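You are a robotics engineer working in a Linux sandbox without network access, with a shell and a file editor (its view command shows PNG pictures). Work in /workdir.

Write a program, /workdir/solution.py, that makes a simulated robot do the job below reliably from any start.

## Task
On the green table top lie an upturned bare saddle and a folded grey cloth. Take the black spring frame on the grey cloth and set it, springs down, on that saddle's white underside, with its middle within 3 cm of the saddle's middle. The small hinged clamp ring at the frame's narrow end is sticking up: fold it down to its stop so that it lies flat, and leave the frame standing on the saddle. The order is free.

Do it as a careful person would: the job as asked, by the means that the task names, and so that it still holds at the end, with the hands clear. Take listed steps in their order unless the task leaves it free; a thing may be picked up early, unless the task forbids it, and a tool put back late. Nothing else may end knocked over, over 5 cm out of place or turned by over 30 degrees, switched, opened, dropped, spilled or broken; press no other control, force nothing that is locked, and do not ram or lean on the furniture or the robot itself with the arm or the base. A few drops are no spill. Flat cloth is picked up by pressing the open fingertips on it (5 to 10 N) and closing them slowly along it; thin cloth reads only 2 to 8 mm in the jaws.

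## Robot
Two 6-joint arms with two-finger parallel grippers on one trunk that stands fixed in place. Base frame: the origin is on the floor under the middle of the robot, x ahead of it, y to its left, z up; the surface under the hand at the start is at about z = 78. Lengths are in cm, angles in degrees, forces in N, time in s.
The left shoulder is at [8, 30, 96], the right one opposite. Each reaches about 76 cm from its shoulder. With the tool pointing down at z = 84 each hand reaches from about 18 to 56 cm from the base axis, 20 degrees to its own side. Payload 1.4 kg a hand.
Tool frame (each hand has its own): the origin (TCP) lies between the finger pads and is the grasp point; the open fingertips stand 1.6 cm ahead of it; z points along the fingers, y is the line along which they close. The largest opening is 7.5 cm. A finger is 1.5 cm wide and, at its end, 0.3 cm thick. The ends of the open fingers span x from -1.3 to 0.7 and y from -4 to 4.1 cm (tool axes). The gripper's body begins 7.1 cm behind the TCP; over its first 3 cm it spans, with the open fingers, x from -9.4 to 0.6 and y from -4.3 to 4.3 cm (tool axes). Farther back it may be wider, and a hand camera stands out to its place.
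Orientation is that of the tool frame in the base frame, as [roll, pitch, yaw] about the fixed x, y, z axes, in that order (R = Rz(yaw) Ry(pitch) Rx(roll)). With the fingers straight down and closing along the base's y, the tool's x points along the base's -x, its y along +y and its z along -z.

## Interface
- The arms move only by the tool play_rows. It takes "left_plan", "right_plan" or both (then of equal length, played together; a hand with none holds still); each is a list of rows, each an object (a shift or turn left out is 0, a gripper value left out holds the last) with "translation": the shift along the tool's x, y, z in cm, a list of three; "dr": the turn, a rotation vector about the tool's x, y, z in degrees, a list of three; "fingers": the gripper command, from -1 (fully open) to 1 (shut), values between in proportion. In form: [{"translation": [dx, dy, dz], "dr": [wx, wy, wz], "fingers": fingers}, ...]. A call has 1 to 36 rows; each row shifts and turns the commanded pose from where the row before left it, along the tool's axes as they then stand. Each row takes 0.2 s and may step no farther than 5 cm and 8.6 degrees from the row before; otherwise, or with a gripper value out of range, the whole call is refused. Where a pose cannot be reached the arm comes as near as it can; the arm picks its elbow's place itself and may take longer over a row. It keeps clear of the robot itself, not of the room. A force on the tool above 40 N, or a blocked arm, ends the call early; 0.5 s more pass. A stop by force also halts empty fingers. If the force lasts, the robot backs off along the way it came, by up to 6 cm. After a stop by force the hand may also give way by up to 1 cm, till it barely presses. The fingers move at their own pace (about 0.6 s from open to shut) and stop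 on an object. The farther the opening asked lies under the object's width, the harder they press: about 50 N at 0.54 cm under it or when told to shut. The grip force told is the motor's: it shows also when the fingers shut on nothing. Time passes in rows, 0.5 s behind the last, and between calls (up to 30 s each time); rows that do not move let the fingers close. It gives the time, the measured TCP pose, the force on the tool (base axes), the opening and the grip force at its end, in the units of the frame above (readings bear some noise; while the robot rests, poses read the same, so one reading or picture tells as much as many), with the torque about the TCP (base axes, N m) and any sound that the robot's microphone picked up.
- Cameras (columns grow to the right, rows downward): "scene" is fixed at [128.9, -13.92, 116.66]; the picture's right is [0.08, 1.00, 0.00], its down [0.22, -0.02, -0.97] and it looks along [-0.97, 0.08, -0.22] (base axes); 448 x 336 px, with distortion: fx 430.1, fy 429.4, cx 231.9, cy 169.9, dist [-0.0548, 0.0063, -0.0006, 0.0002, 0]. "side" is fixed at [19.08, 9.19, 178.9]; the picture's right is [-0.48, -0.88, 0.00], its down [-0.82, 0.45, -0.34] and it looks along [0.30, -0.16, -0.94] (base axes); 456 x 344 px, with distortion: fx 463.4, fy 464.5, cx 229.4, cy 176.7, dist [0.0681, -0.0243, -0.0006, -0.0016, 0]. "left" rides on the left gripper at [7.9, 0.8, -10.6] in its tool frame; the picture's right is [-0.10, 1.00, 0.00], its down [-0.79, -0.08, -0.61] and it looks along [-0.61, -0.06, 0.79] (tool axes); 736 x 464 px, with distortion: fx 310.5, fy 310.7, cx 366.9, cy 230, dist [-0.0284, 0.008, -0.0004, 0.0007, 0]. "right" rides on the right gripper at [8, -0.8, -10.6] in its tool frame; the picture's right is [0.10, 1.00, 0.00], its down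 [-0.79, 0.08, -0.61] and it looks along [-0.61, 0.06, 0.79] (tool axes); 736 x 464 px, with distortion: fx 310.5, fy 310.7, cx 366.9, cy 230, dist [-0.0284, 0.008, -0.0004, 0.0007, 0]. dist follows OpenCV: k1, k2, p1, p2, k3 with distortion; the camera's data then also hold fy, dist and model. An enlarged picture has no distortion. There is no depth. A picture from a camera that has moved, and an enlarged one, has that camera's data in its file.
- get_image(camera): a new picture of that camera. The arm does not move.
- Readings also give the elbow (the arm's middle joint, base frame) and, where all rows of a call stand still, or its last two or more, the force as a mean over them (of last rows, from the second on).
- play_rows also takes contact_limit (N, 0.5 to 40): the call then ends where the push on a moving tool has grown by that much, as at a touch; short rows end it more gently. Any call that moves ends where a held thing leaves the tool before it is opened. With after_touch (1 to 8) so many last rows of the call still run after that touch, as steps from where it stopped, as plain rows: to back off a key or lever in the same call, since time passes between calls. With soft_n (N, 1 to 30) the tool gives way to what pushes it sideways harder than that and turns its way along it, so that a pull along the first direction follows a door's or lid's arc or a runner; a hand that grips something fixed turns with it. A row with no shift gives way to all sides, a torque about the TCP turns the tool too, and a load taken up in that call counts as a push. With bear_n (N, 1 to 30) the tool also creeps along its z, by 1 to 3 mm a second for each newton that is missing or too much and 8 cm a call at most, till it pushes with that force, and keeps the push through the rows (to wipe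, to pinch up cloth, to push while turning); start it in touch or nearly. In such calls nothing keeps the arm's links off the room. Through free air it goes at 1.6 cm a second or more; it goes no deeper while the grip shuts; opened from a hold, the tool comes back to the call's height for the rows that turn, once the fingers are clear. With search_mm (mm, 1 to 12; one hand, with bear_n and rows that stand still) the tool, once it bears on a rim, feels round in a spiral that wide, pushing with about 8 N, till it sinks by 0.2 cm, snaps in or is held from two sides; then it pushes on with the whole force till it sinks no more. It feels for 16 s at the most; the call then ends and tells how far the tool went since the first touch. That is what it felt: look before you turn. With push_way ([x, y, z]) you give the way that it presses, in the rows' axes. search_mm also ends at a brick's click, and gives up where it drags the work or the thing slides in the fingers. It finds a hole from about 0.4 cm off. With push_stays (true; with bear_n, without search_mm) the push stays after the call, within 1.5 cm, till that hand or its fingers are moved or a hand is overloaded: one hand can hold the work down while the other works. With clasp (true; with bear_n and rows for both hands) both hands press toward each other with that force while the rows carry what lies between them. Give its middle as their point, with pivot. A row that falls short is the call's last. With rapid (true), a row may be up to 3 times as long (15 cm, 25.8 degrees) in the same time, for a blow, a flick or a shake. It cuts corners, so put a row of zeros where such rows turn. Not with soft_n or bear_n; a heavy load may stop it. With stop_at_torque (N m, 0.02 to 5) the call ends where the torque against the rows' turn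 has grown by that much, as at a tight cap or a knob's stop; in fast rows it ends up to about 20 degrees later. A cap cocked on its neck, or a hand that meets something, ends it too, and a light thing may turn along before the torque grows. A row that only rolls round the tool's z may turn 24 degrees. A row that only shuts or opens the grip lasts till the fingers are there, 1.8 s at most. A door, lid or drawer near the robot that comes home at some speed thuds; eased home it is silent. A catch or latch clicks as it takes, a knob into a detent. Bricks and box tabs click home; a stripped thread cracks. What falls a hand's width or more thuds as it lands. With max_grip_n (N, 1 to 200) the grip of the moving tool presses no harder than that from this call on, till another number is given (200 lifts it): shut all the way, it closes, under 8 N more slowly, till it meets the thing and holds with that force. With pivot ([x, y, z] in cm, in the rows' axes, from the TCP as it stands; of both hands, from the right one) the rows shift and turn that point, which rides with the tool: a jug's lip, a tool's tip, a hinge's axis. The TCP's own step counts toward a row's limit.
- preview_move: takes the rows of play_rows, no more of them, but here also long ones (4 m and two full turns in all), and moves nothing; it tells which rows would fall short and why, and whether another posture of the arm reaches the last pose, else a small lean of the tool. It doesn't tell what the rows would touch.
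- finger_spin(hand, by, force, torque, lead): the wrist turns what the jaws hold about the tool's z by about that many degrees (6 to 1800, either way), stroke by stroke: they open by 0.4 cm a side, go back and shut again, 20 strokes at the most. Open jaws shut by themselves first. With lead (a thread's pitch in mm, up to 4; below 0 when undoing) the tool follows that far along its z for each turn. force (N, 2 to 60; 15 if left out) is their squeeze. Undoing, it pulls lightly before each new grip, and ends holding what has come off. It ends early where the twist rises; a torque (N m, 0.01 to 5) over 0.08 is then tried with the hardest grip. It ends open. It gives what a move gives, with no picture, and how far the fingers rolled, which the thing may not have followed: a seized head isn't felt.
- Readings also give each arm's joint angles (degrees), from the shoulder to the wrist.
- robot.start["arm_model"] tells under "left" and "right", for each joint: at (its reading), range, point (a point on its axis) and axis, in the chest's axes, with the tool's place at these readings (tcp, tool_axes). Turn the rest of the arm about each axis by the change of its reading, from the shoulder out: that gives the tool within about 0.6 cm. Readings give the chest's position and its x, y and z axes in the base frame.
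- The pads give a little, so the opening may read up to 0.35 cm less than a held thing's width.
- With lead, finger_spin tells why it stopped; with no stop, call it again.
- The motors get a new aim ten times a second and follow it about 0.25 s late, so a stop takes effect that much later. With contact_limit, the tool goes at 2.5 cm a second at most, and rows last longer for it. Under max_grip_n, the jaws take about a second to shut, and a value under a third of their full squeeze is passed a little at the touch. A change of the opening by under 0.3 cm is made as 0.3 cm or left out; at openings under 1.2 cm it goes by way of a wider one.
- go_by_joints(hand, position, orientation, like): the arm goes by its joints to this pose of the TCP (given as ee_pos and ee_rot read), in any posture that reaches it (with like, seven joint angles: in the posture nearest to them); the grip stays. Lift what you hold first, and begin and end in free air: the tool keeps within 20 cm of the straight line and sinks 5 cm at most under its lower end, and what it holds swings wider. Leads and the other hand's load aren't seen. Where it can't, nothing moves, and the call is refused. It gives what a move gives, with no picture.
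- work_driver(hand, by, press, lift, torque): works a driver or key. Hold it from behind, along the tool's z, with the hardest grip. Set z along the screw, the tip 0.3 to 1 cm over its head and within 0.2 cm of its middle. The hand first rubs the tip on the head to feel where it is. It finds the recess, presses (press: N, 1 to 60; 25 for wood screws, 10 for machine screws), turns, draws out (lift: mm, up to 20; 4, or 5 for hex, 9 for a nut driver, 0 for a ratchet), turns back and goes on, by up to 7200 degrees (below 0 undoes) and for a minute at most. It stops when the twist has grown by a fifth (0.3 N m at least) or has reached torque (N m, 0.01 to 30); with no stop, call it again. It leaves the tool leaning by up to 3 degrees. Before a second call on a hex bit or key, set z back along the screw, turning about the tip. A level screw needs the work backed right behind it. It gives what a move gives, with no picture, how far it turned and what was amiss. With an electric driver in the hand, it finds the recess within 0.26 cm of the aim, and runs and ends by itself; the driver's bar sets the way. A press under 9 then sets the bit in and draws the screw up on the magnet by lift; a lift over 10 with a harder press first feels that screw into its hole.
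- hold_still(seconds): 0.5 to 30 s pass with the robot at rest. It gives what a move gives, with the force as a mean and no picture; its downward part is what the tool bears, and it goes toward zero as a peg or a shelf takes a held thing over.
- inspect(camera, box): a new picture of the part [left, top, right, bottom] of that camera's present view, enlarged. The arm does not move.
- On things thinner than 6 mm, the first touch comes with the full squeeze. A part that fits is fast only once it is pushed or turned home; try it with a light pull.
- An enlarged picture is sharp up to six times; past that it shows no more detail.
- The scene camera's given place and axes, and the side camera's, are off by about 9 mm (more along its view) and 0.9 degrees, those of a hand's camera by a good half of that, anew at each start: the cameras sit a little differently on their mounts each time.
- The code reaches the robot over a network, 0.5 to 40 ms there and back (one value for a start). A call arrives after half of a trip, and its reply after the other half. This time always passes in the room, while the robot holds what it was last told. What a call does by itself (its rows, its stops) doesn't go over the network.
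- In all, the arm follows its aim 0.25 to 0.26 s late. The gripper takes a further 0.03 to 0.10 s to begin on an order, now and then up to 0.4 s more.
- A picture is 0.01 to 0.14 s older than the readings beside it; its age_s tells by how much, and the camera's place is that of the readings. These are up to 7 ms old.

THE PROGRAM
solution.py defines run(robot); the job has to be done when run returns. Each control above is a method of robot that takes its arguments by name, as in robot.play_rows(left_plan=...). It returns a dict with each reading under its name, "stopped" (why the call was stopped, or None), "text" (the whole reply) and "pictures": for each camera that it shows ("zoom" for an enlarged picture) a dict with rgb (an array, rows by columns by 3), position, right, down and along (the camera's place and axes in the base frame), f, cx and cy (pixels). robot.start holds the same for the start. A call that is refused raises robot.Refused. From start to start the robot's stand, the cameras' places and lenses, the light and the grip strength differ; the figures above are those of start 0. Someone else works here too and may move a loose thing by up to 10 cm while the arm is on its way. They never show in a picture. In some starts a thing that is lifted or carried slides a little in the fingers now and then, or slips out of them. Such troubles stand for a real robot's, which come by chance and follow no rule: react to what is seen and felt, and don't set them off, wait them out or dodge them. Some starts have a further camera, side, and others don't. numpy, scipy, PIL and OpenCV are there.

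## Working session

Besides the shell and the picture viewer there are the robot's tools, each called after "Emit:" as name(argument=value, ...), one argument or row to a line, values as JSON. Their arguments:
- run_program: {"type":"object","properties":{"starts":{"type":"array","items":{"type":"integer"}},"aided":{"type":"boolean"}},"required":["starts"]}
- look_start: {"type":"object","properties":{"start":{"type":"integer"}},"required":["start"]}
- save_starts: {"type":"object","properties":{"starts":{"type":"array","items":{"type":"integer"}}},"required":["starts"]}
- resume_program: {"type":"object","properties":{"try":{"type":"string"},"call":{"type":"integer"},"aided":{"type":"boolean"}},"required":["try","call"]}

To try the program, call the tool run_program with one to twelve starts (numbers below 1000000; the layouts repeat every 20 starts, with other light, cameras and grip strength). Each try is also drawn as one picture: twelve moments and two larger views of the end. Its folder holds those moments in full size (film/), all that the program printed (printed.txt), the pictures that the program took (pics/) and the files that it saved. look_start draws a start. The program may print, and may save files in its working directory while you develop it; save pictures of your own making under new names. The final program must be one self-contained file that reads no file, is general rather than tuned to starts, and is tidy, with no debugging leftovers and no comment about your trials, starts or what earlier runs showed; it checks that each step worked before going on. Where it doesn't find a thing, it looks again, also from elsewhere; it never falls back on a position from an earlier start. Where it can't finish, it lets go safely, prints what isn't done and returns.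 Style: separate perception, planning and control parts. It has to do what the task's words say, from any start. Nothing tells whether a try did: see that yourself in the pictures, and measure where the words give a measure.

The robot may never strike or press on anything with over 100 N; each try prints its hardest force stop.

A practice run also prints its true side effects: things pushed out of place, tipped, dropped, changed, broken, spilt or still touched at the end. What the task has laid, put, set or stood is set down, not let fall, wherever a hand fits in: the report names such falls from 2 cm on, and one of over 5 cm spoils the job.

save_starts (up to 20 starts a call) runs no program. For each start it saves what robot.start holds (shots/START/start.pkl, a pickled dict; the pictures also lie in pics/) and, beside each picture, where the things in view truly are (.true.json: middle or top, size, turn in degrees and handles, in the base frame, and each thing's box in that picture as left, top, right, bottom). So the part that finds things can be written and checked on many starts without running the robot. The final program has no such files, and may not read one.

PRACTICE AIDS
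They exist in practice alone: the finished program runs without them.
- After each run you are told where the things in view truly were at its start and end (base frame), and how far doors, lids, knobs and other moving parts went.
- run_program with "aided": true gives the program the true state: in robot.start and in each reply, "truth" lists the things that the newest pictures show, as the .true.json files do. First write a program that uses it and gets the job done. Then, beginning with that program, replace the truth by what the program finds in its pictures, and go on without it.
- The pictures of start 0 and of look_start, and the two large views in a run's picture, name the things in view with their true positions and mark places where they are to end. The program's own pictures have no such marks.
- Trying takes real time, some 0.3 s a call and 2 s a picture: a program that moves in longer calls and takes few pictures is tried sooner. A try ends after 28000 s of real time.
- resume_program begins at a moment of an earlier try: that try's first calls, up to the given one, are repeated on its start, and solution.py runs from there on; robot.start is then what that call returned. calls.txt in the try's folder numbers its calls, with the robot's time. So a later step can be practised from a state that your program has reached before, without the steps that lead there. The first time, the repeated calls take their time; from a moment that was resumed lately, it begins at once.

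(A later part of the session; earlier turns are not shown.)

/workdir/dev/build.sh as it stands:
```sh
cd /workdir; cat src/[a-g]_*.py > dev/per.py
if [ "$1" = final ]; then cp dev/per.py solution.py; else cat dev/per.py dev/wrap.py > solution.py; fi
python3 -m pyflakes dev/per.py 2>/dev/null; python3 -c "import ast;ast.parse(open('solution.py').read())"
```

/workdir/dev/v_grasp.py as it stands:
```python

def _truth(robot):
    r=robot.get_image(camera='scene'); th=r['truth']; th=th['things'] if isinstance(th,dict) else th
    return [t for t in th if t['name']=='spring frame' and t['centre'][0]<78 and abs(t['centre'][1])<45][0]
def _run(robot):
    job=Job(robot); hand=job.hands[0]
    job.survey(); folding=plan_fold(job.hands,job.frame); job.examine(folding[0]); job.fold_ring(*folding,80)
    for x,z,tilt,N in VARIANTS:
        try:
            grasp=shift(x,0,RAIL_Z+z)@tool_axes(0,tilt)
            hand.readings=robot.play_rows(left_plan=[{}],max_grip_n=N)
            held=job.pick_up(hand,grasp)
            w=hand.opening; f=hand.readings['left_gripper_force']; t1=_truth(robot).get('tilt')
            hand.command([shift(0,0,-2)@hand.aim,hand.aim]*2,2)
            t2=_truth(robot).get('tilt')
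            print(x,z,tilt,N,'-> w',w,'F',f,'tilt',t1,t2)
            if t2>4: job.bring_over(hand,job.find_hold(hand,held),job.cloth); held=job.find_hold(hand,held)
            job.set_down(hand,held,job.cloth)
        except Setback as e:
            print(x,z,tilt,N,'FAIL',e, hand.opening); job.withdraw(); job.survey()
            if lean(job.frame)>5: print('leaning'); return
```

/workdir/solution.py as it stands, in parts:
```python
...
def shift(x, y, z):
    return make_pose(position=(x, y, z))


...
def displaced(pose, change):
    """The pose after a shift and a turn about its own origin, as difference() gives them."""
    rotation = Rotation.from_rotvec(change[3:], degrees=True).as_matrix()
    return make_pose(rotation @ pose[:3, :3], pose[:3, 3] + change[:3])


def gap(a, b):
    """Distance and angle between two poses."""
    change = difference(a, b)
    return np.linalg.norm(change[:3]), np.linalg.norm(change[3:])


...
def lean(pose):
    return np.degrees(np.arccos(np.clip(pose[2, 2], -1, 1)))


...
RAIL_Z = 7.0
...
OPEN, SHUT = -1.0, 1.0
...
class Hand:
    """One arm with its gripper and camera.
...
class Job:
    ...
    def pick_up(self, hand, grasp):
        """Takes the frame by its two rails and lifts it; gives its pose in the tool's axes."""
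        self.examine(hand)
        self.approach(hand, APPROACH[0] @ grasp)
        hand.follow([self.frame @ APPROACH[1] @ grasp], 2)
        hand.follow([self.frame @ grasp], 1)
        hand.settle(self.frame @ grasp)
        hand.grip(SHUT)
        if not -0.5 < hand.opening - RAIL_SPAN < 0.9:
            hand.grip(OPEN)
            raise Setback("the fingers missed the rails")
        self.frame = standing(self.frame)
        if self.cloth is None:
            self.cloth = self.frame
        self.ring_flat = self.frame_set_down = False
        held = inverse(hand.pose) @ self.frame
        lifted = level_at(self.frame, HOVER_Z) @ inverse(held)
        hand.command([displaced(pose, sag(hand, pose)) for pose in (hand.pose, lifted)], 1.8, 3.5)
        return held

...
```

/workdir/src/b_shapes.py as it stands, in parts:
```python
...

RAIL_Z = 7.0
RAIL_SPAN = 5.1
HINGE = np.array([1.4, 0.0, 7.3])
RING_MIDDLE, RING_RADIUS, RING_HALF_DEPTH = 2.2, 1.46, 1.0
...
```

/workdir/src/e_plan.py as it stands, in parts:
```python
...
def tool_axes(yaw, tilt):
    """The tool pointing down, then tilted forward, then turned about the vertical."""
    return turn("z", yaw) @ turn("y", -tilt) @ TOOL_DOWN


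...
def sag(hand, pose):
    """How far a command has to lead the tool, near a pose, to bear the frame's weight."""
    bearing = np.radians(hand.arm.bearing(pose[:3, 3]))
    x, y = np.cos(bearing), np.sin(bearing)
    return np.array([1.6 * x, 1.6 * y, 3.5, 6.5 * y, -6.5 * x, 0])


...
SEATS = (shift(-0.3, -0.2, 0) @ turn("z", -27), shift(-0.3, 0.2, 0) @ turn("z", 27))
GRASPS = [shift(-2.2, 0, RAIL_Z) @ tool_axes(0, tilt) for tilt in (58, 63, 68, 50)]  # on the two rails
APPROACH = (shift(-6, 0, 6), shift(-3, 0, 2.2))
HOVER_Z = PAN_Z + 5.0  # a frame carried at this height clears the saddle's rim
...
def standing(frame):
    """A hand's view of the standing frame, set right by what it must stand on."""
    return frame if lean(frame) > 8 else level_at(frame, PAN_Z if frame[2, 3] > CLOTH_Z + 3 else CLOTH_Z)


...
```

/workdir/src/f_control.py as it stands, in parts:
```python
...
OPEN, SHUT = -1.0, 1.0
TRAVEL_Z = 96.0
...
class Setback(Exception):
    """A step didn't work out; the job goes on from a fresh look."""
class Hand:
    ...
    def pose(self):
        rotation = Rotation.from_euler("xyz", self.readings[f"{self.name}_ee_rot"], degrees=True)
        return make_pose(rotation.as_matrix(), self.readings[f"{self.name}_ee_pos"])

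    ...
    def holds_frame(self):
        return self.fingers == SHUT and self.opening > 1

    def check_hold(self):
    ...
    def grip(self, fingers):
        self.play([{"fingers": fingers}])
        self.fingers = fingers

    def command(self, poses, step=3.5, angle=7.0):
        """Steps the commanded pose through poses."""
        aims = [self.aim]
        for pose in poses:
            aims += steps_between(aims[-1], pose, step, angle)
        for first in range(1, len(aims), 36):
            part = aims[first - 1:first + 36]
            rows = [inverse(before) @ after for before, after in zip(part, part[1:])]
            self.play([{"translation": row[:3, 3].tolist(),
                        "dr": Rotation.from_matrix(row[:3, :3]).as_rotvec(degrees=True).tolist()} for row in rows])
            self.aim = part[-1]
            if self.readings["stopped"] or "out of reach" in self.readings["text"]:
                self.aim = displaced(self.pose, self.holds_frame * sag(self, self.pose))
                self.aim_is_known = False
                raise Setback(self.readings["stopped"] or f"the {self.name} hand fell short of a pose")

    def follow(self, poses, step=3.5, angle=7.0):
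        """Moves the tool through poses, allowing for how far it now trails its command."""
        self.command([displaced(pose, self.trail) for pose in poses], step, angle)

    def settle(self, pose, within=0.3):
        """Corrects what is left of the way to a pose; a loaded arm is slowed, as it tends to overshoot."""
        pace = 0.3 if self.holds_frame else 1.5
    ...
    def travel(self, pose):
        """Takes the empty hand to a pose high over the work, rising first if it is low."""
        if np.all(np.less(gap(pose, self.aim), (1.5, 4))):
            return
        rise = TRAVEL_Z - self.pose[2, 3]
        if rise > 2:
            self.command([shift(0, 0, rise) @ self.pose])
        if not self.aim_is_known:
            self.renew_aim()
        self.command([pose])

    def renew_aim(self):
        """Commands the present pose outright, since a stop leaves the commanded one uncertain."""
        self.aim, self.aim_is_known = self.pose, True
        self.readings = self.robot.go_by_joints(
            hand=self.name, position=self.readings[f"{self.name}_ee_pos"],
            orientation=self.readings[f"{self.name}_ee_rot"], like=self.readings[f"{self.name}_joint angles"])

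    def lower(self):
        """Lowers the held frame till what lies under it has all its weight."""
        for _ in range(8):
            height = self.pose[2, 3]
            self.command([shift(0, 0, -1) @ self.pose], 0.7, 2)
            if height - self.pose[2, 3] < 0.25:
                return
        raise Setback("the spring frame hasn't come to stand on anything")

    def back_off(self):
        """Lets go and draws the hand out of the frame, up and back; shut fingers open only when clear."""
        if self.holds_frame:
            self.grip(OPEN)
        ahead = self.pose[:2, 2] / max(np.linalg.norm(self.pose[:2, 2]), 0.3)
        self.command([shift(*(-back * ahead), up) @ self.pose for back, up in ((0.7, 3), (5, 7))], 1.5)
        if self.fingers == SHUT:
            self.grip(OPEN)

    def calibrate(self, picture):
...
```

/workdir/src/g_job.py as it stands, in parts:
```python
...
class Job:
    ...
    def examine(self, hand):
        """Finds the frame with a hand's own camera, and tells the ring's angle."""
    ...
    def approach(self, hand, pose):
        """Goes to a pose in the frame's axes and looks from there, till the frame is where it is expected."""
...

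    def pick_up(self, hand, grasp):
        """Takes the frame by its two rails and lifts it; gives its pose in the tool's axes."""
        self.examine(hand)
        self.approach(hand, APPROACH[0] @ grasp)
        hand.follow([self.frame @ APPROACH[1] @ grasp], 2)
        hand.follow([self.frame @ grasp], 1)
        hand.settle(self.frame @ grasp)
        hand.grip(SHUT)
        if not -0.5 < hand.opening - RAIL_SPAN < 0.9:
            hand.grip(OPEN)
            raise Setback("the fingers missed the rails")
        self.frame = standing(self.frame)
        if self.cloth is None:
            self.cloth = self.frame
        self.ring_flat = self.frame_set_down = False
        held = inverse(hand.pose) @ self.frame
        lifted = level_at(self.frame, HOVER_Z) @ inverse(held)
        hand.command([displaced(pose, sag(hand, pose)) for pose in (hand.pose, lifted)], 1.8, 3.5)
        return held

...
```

View /workdir/v.png

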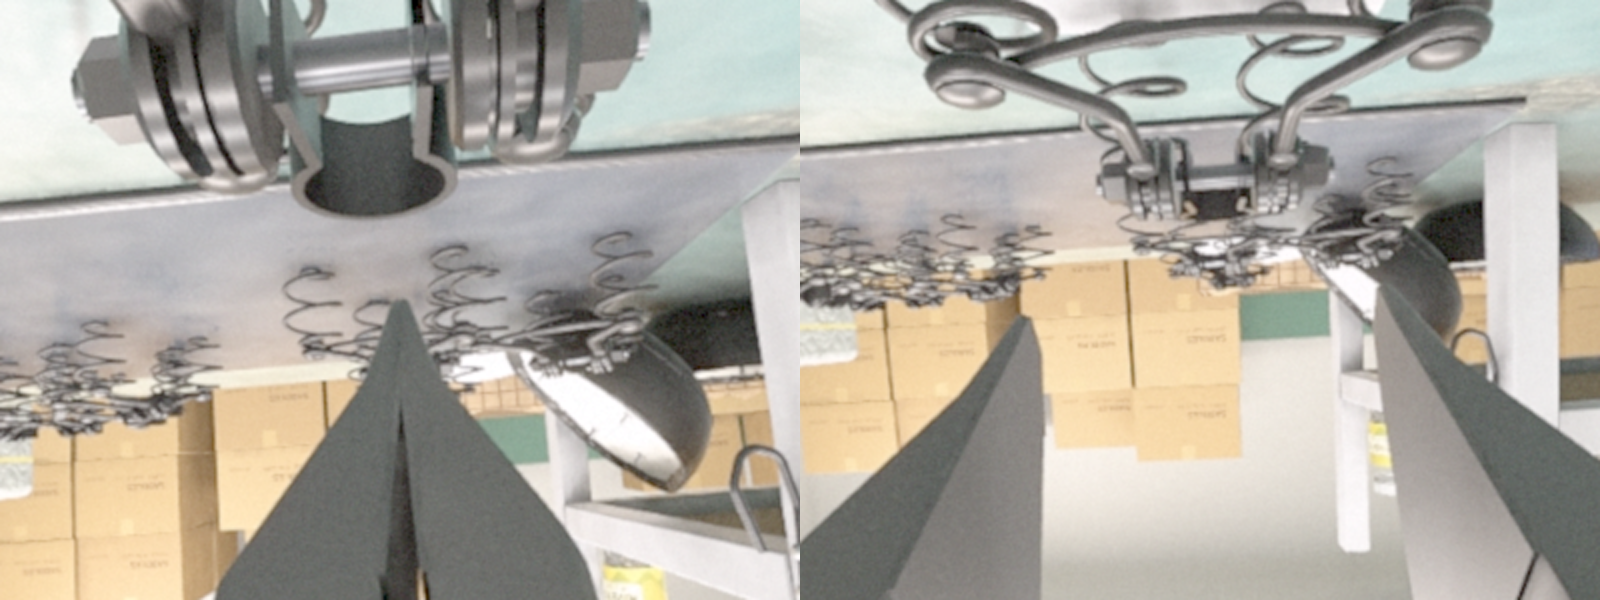

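```bash
cd /workdir && cp -r src dev/src_020 && python3 - <<'EOF'
s=open('dev/v_grasp.py').read()
s=s.replace("def _run(robot):","""_grip=Hand.grip
def _g(s,f):
    _grip(s,f)
    if f==SHUT and s.opening>1: t=_truth(s.robot); print('   shut',s.opening,t['centre'],t['yaw'],end=' ')
Hand.grip=_g
def _run(robot):""")
s=s.replace("print(x,z,tilt,N,'-> w'","print(x,z,tilt,N,'-> w'").replace("grasp=shift(x,0,RAIL_Z+z)","print(_truth(robot)['centre'],end=''); grasp=shift(x,0,RAIL_Z+z)")
open('dev/v_grasp.py','w').write(s)
EOF
sh dev/build.sh && sed -i 's/-0.5 < hand.opening - RAIL_SPAN < 0.9/4.6 < hand.opening < 7.3/' solution.py && cat dev/v_grasp.py >> solution.py && echo 'VARIANTS=[(-1,0,58,25),(-1,0.6,58,25),(-1,-0.6,58,25),(-1,0,68,25),(-0.5,0,58,25),(0,0,58,25),(0.5,0,58,25),(-1.5,0,58,25)]' >> solution.py
```

```text
(no output)
```

Emit:
run_program(
  starts=[46,47,48],
  aided=true,
)

```text
start 46: the program crashed; ended at 233 s after 159 calls; force stops 0; side effects: saddle frame tipped; saddle frame band is still touched; picture: runs/023_start46/film.png
truly, at the start (base frame, cm): spring frame middle [51.9, 13.0, 84.3], turned -90.0 degrees; bicycle saddle middle [50.9, -17.6, 82.4], turned -111.0 degrees; seat post clamp middle [53.6, 13.0, 89.3], turned to 80.0 degrees (shut 0.0, open 100.0); flange nut middle [46.0, -31.6, 78.3], turned -50.0 degrees; flange nut middle [50.1, -36.6, 78.3], turned -21.0 degrees; flange nut middle [52.0, -33.7, 78.3], turned -67.0 degrees; flange nut middle [52.2, -35.0, 78.3], turned -44.0 degrees; flange nut middle [53.9, -32.0, 78.3], turned -90.0 degrees; folded cleaning cloth middle [52.0, 13.0, 79.0], turned -90.0 degrees; torn bag of nuts middle [67.2, -38.7, 79.4]; water bottle middle [62.9,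 -65.0, 81.0], turned -53.0 degrees
truly, at the end (base frame, cm): spring frame middle [33.4, 38.0, 95.2], turned -92.0 degrees; bicycle saddle middle [50.9, -17.6, 82.4], turned -111.0 degrees; seat post clamp middle [37.9, 37.8, 95.0], turned to -0.0 degrees (shut 0.0, open 100.0); flange nut middle [46.0, -31.6, 78.3], turned -50.0 degrees; flange nut middle [50.1, -36.6, 78.3], turned -21.0 degrees; flange nut middle [52.2, -35.0, 78.3], turned -44.0 degrees; flange nut middle [52.0, -33.7, 78.3], turned -67.0 degrees; flange nut middle [53.9, -32.0, 78.3], turned -90.0 degrees; folded cleaning cloth middle [50.7, 13.4, 79.0], turned -90.0 degrees; torn bag of nuts middle [67.2, -38.7, 79.4]; bottle cap middle [54.3, -71.6, 81.0], turned -53.0 degrees; water bottle middle [62.9, -65.0, 81.0], turned -53.0 degrees
truly, parts that move: seat post clamp turns from 0 (shut) to 100 (open) degrees: 80 at the start, -0 to 80 on the way, -0 at the end; seat post clamp turns from 0 (shut) to 100 (open) degrees: 31.3 at the start, -0 to 31.3 on the way, -0 at the end; seat post clamp turns from 0 (shut) to 100 (open) degrees: -0 at the start, -0 to -0 on the way, -0 at the end; seat post clamp turns from 0 (shut) to 100 (open) degrees: -0 at the start, -0 to -0 on the way, -0 at the end; seat post clamp turns from 0 (shut) to 100 (open) degrees: -0 at the start, -0 to -0 on the way, -0 at the end
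[51.5, 13.1, 84.3]   shut 6.0 [51.5, 12.9, 84.3] -89.0 -1 0 58 25 -> w 6.0 F 22.7 tilt 1 2
[51.8, 12.8, 84.3]   shut 6.0 [51.8, 12.7, 84.3] -90.0 -1 0.6 58 25 -> w 6.0 F 22.3 tilt 1 2
[51.3, 12.9, 84.3]   shut 6.0 [51.3, 12.7, 84.3] -90.0 -1 -0.6 58 25 -> w 6.0 F 22.2 tilt 1 2
[51.4, 12.8, 84.3]   shut 6.0 [51.5, 12.5, 84.3] -88.0 -1 0 68 25 -> w 6.0 F 24.1 tilt 3 3
[51.6, 12.9, 84.3]   shut 6.0 [51.6, 12.8, 84.3] -89.0 -0.5 0 58 25 FAIL stopped in row 9 (left hand): the held thing left the tool; the commanded pose is now the measured one 3.8
[52.9, 12.6, 84.3]0 0 58 25 FAIL the fingers missed the rails 1.0
Traceback (most recent call last):
  File "solution.py", line 1324, in _run
    held=job.pick_up(hand,grasp)
  File "solution.py", line 1294, in g
    try: return f(*a,**k)
                ~^^^^^^^^
  File "solution.py", line 1129, in pick_up
    raise Setback("the fingers missed the rails")
<run_path>.Setback: the fingers missed the rails

During handling of the above exception, another exception occurred:

Traceback (most recent call last):
  File "solution.py", line 1305, in run
    try: _run(w)
         ~~~~^^^
  File "solution.py", line 1332, in _run
    print(x,z,tilt,N,'FAIL',e, hand.opening); job.withdraw(); job.survey()
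                                                              ~~~~~~~~~~^^
  File "solution.py", line 1294, in g
    try: return f(*a,**k)
                ~^^^^^^^^
  File "solution.py", line 1018, in survey
    self.frame = self.locate(lambda view: frame_anywhere(view, heights), "spring frame")
                 ~~~~~~~~~~~^^^^^^^^^^^^^^^^^^^^^^^^^^^^^^^^^^^^^^^^^^^^^^^^^^^^^^^^^^^^
  File "solution.py", line 1294, in g
    try: return f(*a,**k)
                ~^^^^^^^^
  File "solution.py", line 1013, in locate
    raise Setback(f"the {name} wasn't found")
<run_path>.Setback: the spring frame wasn't found

start 47: the program ran to its end; ended at 228 s after 189 calls; force stops 0; side effects: none; picture: runs/023_start47/film.png
truly, at the start (base frame, cm): spring frame middle [56.9, 18.0, 84.3], turned -90.0 degrees; bicycle saddle middle [55.9, -12.6, 82.4], turned -111.0 degrees; seat post clamp middle [58.6, 18.0, 89.3], turned to 80.0 degrees (shut 0.0, open 100.0); flange nut middle [51.0, -26.6, 78.3], turned -50.0 degrees; flange nut middle [55.1, -31.6, 78.3], turned -21.0 degrees; flange nut middle [57.0, -28.7, 78.3], turned -67.0 degrees; flange nut middle [57.2, -30.0, 78.3], turned -44.0 degrees; flange nut middle [58.9, -27.0, 78.3], turned -90.0 degrees; folded cleaning cloth middle [57.0, 18.0, 79.0], turned -90.0 degrees; torn bag of nuts middle [72.2, -33.7, 79.4]; water bottle middle [67.9, -60.0, 81.0], turned -53.0 degrees
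truly, at the end (base frame, cm): spring frame middle [54.6, 18.5, 84.3], turned -90.0 degrees; bicycle saddle middle [55.9, -12.6, 82.4], turned -111.0 degrees; seat post clamp middle [57.8, 18.6, 87.4], turned to -0.0 degrees (shut 0.0, open 100.0); folded cleaning cloth middle [57.2, 18.1, 79.0], turned -91.0 degrees; flange nut middle [51.0, -26.6, 78.3], turned -50.0 degrees; flange nut middle [55.1, -31.6, 78.3], turned -21.0 degrees; flange nut middle [57.2, -30.0, 78.3], turned -44.0 degrees; flange nut middle [57.0, -28.7, 78.3], turned -67.0 degrees; flange nut middle [58.9, -27.0, 78.3], turned -90.0 degrees; bottle cap middle [59.3, -66.6, 81.0], turned -53.0 degrees; torn bag of nuts middle [72.2, -33.7, 79.4]; water bottle middle [67.9, -60.0, 81.0], turned -53.0 degrees
truly, parts that move: seat post clamp turns from 0 (shut) to 100 (open) degrees: 80 at the start, -0 to 80 on the way, -0 at the end; seat post clamp turns from 0 (shut) to 100 (open) degrees: 23.9 at the start, -0 to 23.9 on the way, -0 at the end; seat post clamp turns from 0 (shut) to 100 (open) degrees: -0 at the start, -0 to -0 on the way, -0 at the end; seat post clamp turns from 0 (shut) to 100 (open) degrees: -0 at the start, -0 to -0 on the way, -0 at the end; seat post clamp turns from 0 (shut) to 100 (open) degrees: -0 at the start, -0 to -0 on the way, -0 at the end
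[56.8, 18.0, 84.3]   shut 5.99 [56.8, 18.1, 84.3] -90.0 -1 0 58 25 -> w 5.99 F 23.5 tilt 1 2
[56.7, 18.1, 84.3]   shut 5.99 [56.7, 18.2, 84.3] -90.0 -1 0.6 58 25 -> w 5.99 F 23.1 tilt 1 1
[56.8, 18.1, 84.3]   shut 5.07 [56.8, 18.4, 84.3] -91.0 -1 -0.6 58 25 -> w 5.07 F 20.2 tilt 1 2
[56.9, 18.4, 84.3]-1 0 68 25 FAIL the spring frame isn't where it was seen 7.47
[56.9, 18.4, 84.3]   shut 5.99 [57.0, 18.5, 84.3] -91.0 -0.5 0 58 25 -> w 5.99 F 22.7 tilt 1 1
[56.9, 18.6, 84.3]   shut 5.99 [57.1, 18.9, 84.3] -91.0 0 0 58 25 -> w 5.99 F 22.7 tilt 1 1
[57.2, 18.4, 84.3]   shut 5.99 [58.0, 18.6, 84.3] -92.0 0.5 0 58 25 -> w 5.99 F 21.8 tilt 1 2
[57.8, 18.6, 84.3]   shut 5.07 [57.8, 18.9, 84.3] -92.0 -1.5 0 58 25 -> w 5.07 F 21.6 tilt 7 8

start 48: the program ran to its end; ended at 78 s after 61 calls; force stops 0; side effects: none; picture: runs/023_start48/film.png
truly, at the start (base frame, cm): spring frame middle [56.9, 13.0, 84.3], turned -90.0 degrees; bicycle saddle middle [55.9, -17.6, 82.4], turned -111.0 degrees; seat post clamp middle [58.6, 13.0, 89.3], turned to 80.0 degrees (shut 0.0, open 100.0); flange nut middle [51.0, -31.6, 78.3], turned -50.0 degrees; flange nut middle [55.1, -36.6, 78.3], turned -21.0 degrees; flange nut middle [57.0, -33.7, 78.3], turned -67.0 degrees; flange nut middle [57.2, -35.0, 78.3], turned -44.0 degrees; flange nut middle [58.9, -32.0, 78.3], turned -90.0 degrees; folded cleaning cloth middle [57.0, 13.0, 79.0], turned -90.0 degrees; torn bag of nuts middle [72.2, -38.7, 79.4]
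truly, at the end (base frame, cm): spring frame middle [53.6, 14.2, 84.2], turned -89.0 degrees; bicycle saddle middle [55.9, -17.6, 82.4], turned -111.0 degrees; seat post clamp middle [56.7, 14.5, 87.5], turned to -0.0 degrees (shut 0.0, open 100.0); flange nut middle [51.0, -31.6, 78.3], turned -50.0 degrees; flange nut middle [55.1, -36.6, 78.3], turned -21.0 degrees; flange nut middle [57.0, -33.7, 78.3], turned -67.0 degrees; flange nut middle [57.2, -35.0, 78.3], turned -44.0 degrees; flange nut middle [58.9, -32.0, 78.3], turned -90.0 degrees; folded cleaning cloth middle [57.0, 13.0, 79.0], turned -90.0 degrees; torn bag of nuts middle [72.2, -38.7, 79.4]; bottle cap middle [59.3, -71.6, 81.0], turned -53.0 degrees
truly, parts that move: seat post clamp turns from 0 (shut) to 100 (open) degrees: 80 at the start, -0 to 80 on the way, -0 at the end; seat post clamp turns from 0 (shut) to 100 (open) degrees: 29.4 at the start, 9.8 to 29.4 on the way, 9.8 at the end; seat post clamp turns from 0 (shut) to 100 (open) degrees: -0 at the start, -0 to -0 on the way, -0 at the end; seat post clamp turns from 0 (shut) to 100 (open) degrees: -0 at the start, -0 to -0 on the way, -0 at the end; seat post clamp turns from 0 (shut) to 100 (open) degrees: 8.5 at the start, -0 to 8.5 on the way, -0 at the end; seat post clamp turns from 0 (shut) to 100 (open) degrees: -0 at the start, -0 to -0 on the way, -0 at the end
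[56.4, 13.1, 84.3]   shut 5.99 [56.4, 13.2, 84.3] -89.0 -1 0 58 25 FAIL stopped in row 8 (left hand): the held thing left the tool; the commanded pose is now the measured one 3.63
leaning
```

```bash
cd /workdir && grep -v -e trail runs/023_start46/log.txt | cut -c1-200 | grep -n "" | sed -n '/#1[12][0-9] /,$p' | head -90
```

```text
174:   #110 t=134.2 l 5 rows -> [42.32, 12.19, 97.4] w=7.5   
175:   #111 get_image left
176:  frame_around: Fit(0.67 seen 0.97 [51.67 12.97 79.84] hd 3.2 lean 1.3) [0.6s]
177:  ring_angle_in: Ring(-3.0 2.4) [0.3s]
178:APPROACH
179:   #112 t=136.6 l 4 rows -> [45.28, 13.03, 93.04] w=7.5   
180:   #113 get_image left
181:  refind_frame: Fit(0.55 seen 0.98 [51.72 12.37 79.96] hd 2.5 lean 2.3) [0.6s]
182:   #114 t=138.4 l 3 rows -> [47.82, 12.58, 89.34] w=7.5   
183:   #115 t=140.0 l 5 rows -> [51.15, 12.67, 86.9] w=7.47   
184:   #116 t=141.5 l 1 rows -> [51.16, 12.75, 86.78] w=6.0   
185:   #117 get_image scene TRUE spring ([51.6, 12.8, 84.3], -89.0, 0)
186:   #118 t=144.2 l 9 rows -> [52.54, 12.15, 99.7] w=3.8 stopped in row 9 (left hand): the held thing left the tool; the commanded pose is now the measured one  
187:SETBACK pick_up stopped in row 9 (left hand): the held thing left the tool; the commanded pose is now the measured one
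188:WITHDRAW
189:PARK
190:LEAVE_FRAME
191:   #119 t=146.2 l 7 rows -> [50.83, 12.71, 96.36] w=0.0   
192:   #120 t=147.9 l 6 rows -> [48.81, 13.52, 93.06] w=0.0   
193:   #121 t=149.7 l 6 rows -> [46.5, 14.22, 89.91] w=0.0   
194:   #122 t=151.4 l 6 rows -> [43.88, 15.13, 87.02] w=0.0   
195:   #123 t=153.1 l 6 rows -> [40.91, 16.18, 84.34] w=0.0   
196:   #124 t=154.9 l 6 rows -> [37.75, 17.29, 82.01] w=0.0   
197:   #125 t=156.6 l 6 rows -> [34.33, 18.5, 79.87] w=0.0   
198:   #126 t=158.5 l 7 rows -> [33.77, 18.65, 79.56] w=0.0   
199:SETBACK leave_frame the spring frame hasn't come to stand on anything
200:SURVEY
201:LOCATE
202:   #127 get_image scene TRUE spring ([52.9, 12.6, 84.3], -90.0, 0) TRUE folded ([52.1, 12.8, 79.0], -90.0, 0)
203:   #128 get_image side
204:  saddle_anywhere: Fit(0.92 seen 1.00 [ 49.11 -20.29  86.56] hd -16.5 lean 1.8) [0.9s]
205:  saddle_anywhere: Fit(0.88 seen 1.00 [ 51.19 -18.49  85.95] hd -19.3 lean 0.6) [0.9s]
206:LOCATE
207:   #129 get_image scene
208:   #130 get_image side
209:  frame_anywhere: Fit(0.77 seen 1.00 [49.57 10.73 80.53] hd 1.1 lean 1.7) [3.3s]
210:  frame_anywhere: Fit(0.88 seen 1.00 [53.75 11.64 78.39] hd -0.3 lean 0.9) [4.7s]
211:   #131 get_image scene
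212:   #132 t=169.2 l 1 rows -> [33.76, 18.66, 79.56] w=0.0   
213:PICK_UP
214:EXAMINE
215:PARK
216:   #133 t=170.8 l 5 rows -> [31.61, 19.5, 94.76] w=0.0   
217:   #134 go_by_joints 
218:   #135 t=173.1 l 5 rows -> [44.06, 11.6, 95.53] w=0.0   
219:   #136 get_image left
220:  frame_around: Fit(0.65 seen 0.99 [52.95 12.68 79.82] hd 2.2 lean 1.4) [0.8s]
221:  ring_angle_in: Ring(-3.0 2.4) [0.3s]
222:APPROACH
223:   #137 t=175.6 l 4 rows -> [47.02, 12.7, 92.61] w=0.0   
224:   #138 get_image left
225:  refind_frame: Fit(0.56 seen 0.98 [53.05 12.08 79.92] hd 1.6 lean 2.2) [0.6s]
226:   #139 t=177.4 l 3 rows -> [49.56, 12.48, 89.24] w=0.0   
227:   #140 t=178.9 l 5 rows -> [52.93, 12.37, 86.72] w=0.0   
228:   #141 t=179.7 l 1 rows -> [52.92, 12.37, 86.73] w=0.0   
229:   #142 t=187.2 l 1 rows -> [53.0, 12.34, 86.74] w=1.0   
230:SETBACK pick_up the fingers missed the rails
231:WITHDRAW
232:PARK
233:LEAVE_FRAME
234:   #143 t=189.5 l 6 rows -> [46.86, 12.95, 91.09] w=1.0   
235:PARK
236:   #144 t=192.1 l 1 rows -> [45.31, 13.69, 93.14] w=1.02   
237:   #145 t=195.1 l 8 rows -> [34.57, 37.81, 97.37] w=1.05   
238:SURVEY
239:LOCATE
240:   #146 get_image scene TRUE spring ([33.2, 37.9, 95.3], -92.0, 48) TRUE folded ([50.7, 13.4, 79.0], -90.0, 0)
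241:   #147 get_image side
242:  saddle_anywhere: Fit(0.91 seen 1.00 [ 48.98 -20.21  86.48] hd -16.4 lean 1.4) [0.9s]
243:  saddle_anywhere: Fit(0.89 seen 1.00 [ 51.2  -18.49  85.88] hd -19.5 lean 0.6) [0.9s]
244:LOCATE
245:   #148 get_image scene
246:   #149 get_image side
247:  frame_anywhere: Fit(0.21 seen 1.00 [ 33.99 -12.96  80.39] hd 8.6 lean 5.9) [2.6s]
248:  frame_anywhere: Fit(0.15 seen 1.00 [42.75 39.45 81.55] hd -171.1 lean 6.0) [2.5s]
249:PARK
250:   #150 t=204.5 l 6 rows -> [35.91, 25.4, 100.87] w=1.05   
251:   #151 get_image left TRUE spring ([35.5, 25.7, 98.4], -121.0, 25)
252:  frame_anywhere: Fit(0.22 seen 1.00 [69.86 17.49 78.75] hd -70.0 lean 4.1) [2.3s]
253:   #152 t=209.1 l 8 rows -> [36.24, 0.78, 100.43] w=1.07   
254:   #153 get_image left TRUE spring ([35.8, 1.2, 97.7], -122.0, 26)
255:  frame_anywhere: Fit(0.23 seen 1.00 [72.63 -0.32 85.14] hd -160.9 lean 5.9) [2.6s]
256:PARK
257:   #154 t=214.6 l 11 rows -> [34.5, 37.93, 97.38] w=1.1   
258:   #155 t=216.9 r 6 rows -> [36.94, -25.95, 101.3] w=7.5   
259:   #156 get_image right TRUE spring ([33.2, 38.0, 95.2], -92.0, 47)
260:  camera_mount: Fit(0.69 seen 0.27 [  8.26  -0.5  -11.1 ] hd 84.3 lean 37.7) [0.4s]
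261:  frame_anywhere: Fit(0.24 seen 1.00 [ 67.17 -37.93  85.49] hd 68.1 lean 4.3) [4.7s]
262:   #157 t=224.1 r 8 rows -> [36.75, -0.85, 101.33] w=7.5   
263:   #158 get_image right TRUE spring ([33.3, 38.0, 95.2], -92.0, 47)
```

View /workdir/runs/023_start46/film.png

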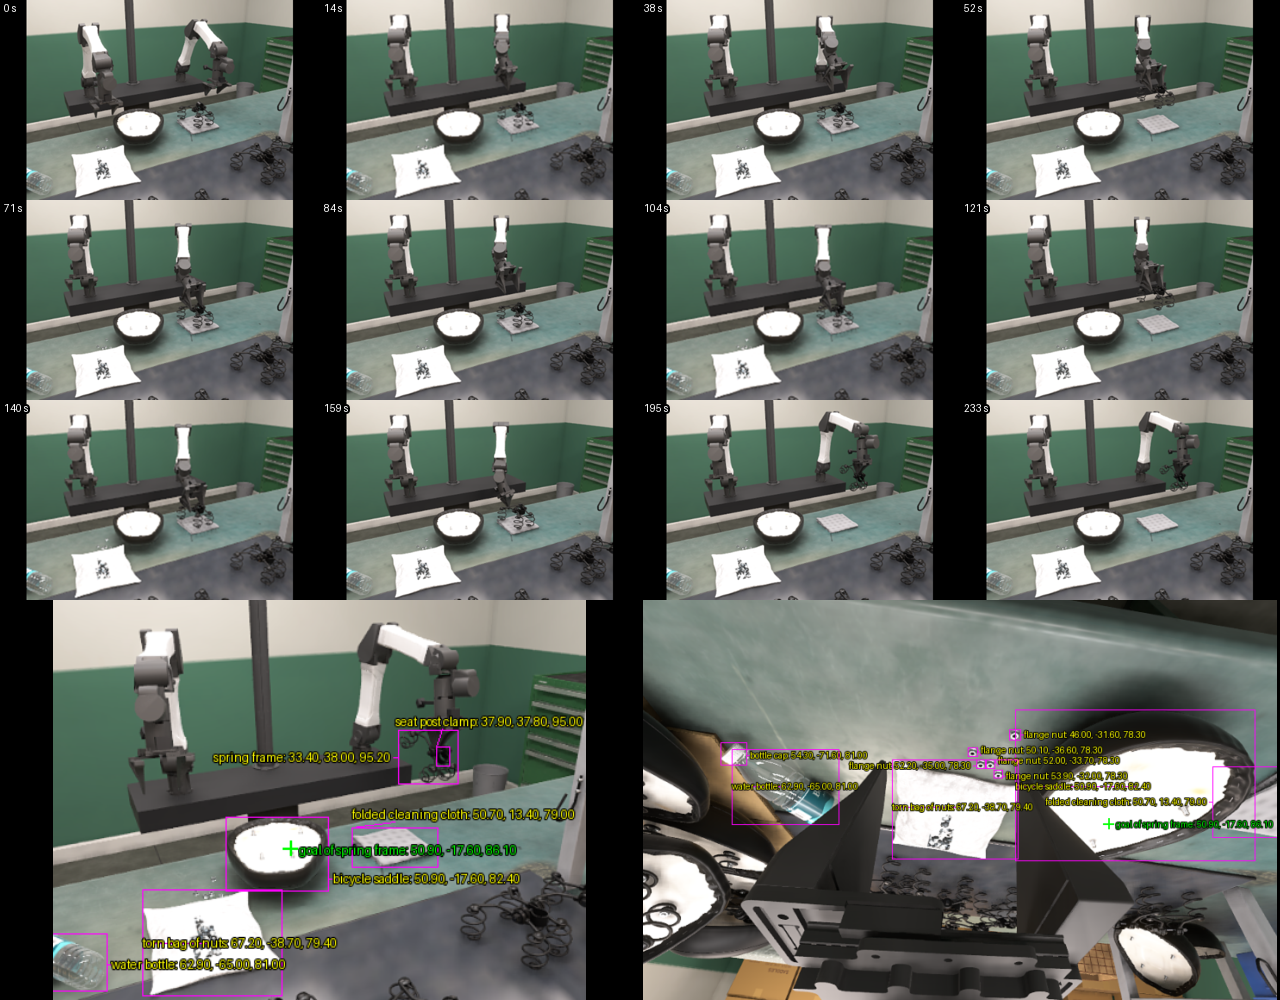

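```bash
cd /workdir && grep -h -e refind_frame -e "SETBACK app" runs/023_start47/log.txt | cut -c1-120; python3 - <<'EOF'
import re
def sub(f,a,b):
    s=open(f).read(); assert s.count(a)==1,(f,a,s.count(a)); open(f,'w').write(s.replace(a,b))
sub('src/b_shapes.py',"RAIL_Z = 7.0\nRAIL_SPAN = 5.1\n","CHEEK_SPAN = 6.0  # across the two plates that clamp the rails on either side of the hinge\n")
sub('src/e_plan.py',"""GRASPS = [shift(-2.2, 0, RAIL_Z) @ tool_axes(0, tilt) for tilt in (58, 63, 68, 50)]  # on the two rails
APPROACH = (shift(-6, 0, 6), shift(-3, 0, 2.2))""",
"""# The fingertips take the cheeks just short of the hinge's nuts, which is near the frame's centre of mass.
GRASPS = [shift(*HINGE - (2.1, 0, 0.1)) @ tool_axes(0, tilt) for tilt in (58, 63, 68, 50)]
APPROACH = (shift(-7.5, 0, 5.8), shift(-3.5, 0, 2.3))""")
sub('src/f_control.py',"return self.fingers == SHUT and self.opening > 1\n","return self.fingers == SHUT and self.opening > 0.3\n")
sub('src/f_control.py',"""            if self.readings["stopped"] or "out of reach" in self.readings["text"]:
                self.aim = displaced(self.pose, self.holds_frame * sag(self, self.pose))
                self.aim_is_known = False
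                raise Setback(self.readings["stopped"] or f"the {self.name} hand fell short of a pose")
""","""            if self.readings["stopped"] or "out of reach" in self.readings["text"]:
                reason = self.readings["stopped"] or f"the {self.name} hand fell short of a pose"
                self.take_stock()
                raise Setback(reason)

    def take_stock(self):
        \"\"\"After a stop: lets the arm and the fingers come to rest, and reckons what is commanded now.\"\"\"
        self.readings = self.robot.hold_still(seconds=0.6)
        self.aim = displaced(self.pose, self.holds_frame * sag(self, self.pose))
        self.aim_is_known = False
""")
sub('src/f_control.py',"""        \"\"\"Takes the empty hand to a pose high over the work, rising first if it is low.\"\"\"
        if np.all(np.less(gap(pose, self.aim), (1.5, 4))):
            return
        rise = TRAVEL_Z - self.pose[2, 3]
        if rise > 2:
            self.command([shift(0, 0, rise) @ self.pose])
        if not self.aim_is_known:
            self.renew_aim()
        self.command([pose])
""","""        \"\"\"Takes the empty hand to a pose high over the work; it rises and opens first.\"\"\"
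        there = np.all(np.less(gap(pose, self.aim), (1.5, 4)))
        rise = TRAVEL_Z - self.pose[2, 3]
        if rise > 2 and not there:
            self.command([shift(0, 0, rise) @ self.pose])
        if self.fingers == SHUT:
            self.grip(OPEN)
        if not self.aim_is_known:
            self.renew_aim()
        if not there:
            self.command([pose])
""")
sub('src/f_control.py',"""            if height - self.pose[2, 3] < 0.25:
                return""","""            if height - self.pose[2, 3] < 0.25 or not self.holds_frame:
                return""")
sub('src/f_control.py',"""        \"\"\"Lets go and draws the hand out of the frame, up and back; shut fingers open only when clear.\"\"\"""",
"""        \"\"\"Lets go and draws the hand out of the frame, up and back; empty shut fingers stay shut.\"\"\"""")
sub('src/f_control.py',"""((0.7, 3), (5, 7))], 1.5)
        if self.fingers == SHUT:
            self.grip(OPEN)
""","""((0.7, 3), (5, 7))], 1.5)
""")
sub('src/g_job.py',"""    def pick_up(self, hand, grasp):
        \"\"\"Takes the frame by its two rails and lifts it; gives its pose in the tool's axes.\"\"\"
        self.examine(hand)
        self.approach(hand, APPROACH[0] @ grasp)
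        hand.follow([self.frame @ APPROACH[1] @ grasp], 2)
        hand.follow([self.frame @ grasp], 1)
        hand.settle(self.frame @ grasp)
        hand.grip(SHUT)
        if not -0.5 < hand.opening - RAIL_SPAN < 0.9:
            hand.grip(OPEN)
            raise Setback("the fingers missed the rails")
        self.frame = standing(self.frame)
""","""    def take_hold(self, hand, grasp):
        \"\"\"Shuts the fingers on the cheeks; where they meet only the rails behind them, they go on a little.\"\"\"
        for _ in range(3):
            hand.follow([self.frame @ grasp], 1)
            hand.settle(self.frame @ grasp)
            hand.grip(SHUT)
            shortfall = CHEEK_SPAN - hand.opening
            if abs(shortfall) < 0.35:
                return
            hand.grip(OPEN)
            if not 0 < shortfall < 1.3:
                break
            self.frame = self.frame @ shift(0.8, 0, 0)
        raise Setback("the fingers missed the clamp's cheeks")

    def pick_up(self, hand, grasp):
        \"\"\"Takes the frame and lifts it; gives its pose in the tool's axes.\"\"\"
        self.examine(hand)
        self.approach(hand, APPROACH[0] @ grasp)
        hand.follow([self.frame @ APPROACH[1] @ grasp], 2)
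        self.take_hold(hand, grasp)
        self.frame = standing(self.frame)
""")
s=open('dev/v_grasp.py').read().replace('RAIL_Z','7.0').replace("            hand.readings=robot.play_rows(left_plan=[{}],max_grip_n=N)\n","            if N<100: hand.readings=robot.play_rows(left_plan=[{}],max_grip_n=N)\n").replace("if lean(job.frame)>5: print('leaning'); return","if lean(job.frame)>5: print('leaning')")
open('dev/v_grasp.py','w').write(s)
EOF
grep -n RAIL src/*; sh dev/build.sh && cat dev/v_grasp.py >> solution.py && echo 'VARIANTS=[(-0.7,0.2,t,200) for t in (58,63,68,50,58,58)]' >> solution.py
```

```text
  refind_frame: Fit(0.61 seen 0.99 [56.83 18.29 79.03] hd 2.2 lean 2.3) [0.6s]
  refind_frame: Fit(0.49 seen 0.96 [56.56 18.1  79.22] hd 1.8 lean 4.0) [0.5s]
  refind_frame: Fit(0.54 seen 0.98 [56.56 17.97 79.51] hd 2.2 lean 3.5) [0.5s]
  refind_frame: Fit(0.56 seen 0.98 [56.73 18.35 78.73] hd 1.7 lean 2.7) [0.5s]
  refind_frame: Fit(0.56 seen 0.98 [56.67 18.47 78.75] hd 1.9 lean 2.5) [0.6s]
  refind_frame: Fit(0.58 seen 0.98 [56.83 18.54 78.81] hd 1.7 lean 2.1) [0.5s]
  refind_frame: Fit(0.42 seen 0.98 [56.78 18.55 78.57] hd 2.5 lean 2.6) [0.6s]
SETBACK approach the spring frame isn't where it was seen
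  refind_frame: Fit(0.58 seen 0.99 [56.9  18.53 78.82] hd 1.4 lean 2.5) [0.6s]
  refind_frame: Fit(0.58 seen 0.98 [56.87 19.03 78.68] hd 1.6 lean 2.7) [0.5s]
  refind_frame: Fit(0.57 seen 0.99 [57.03 18.67 78.72] hd 0.9 lean 2.8) [0.5s]
  refind_frame: Fit(0.55 seen 0.98 [57.8  19.09 78.59] hd 0.9 lean 2.8) [0.6s]
src/f_control.py:7:MOST_TRAIL = 5.5  # an arm that trails its command by much more is taken for blocked
src/f_control.py:91:            change[2] = min(change[2], max(0, MOST_TRAIL - self.trail[2]))
```

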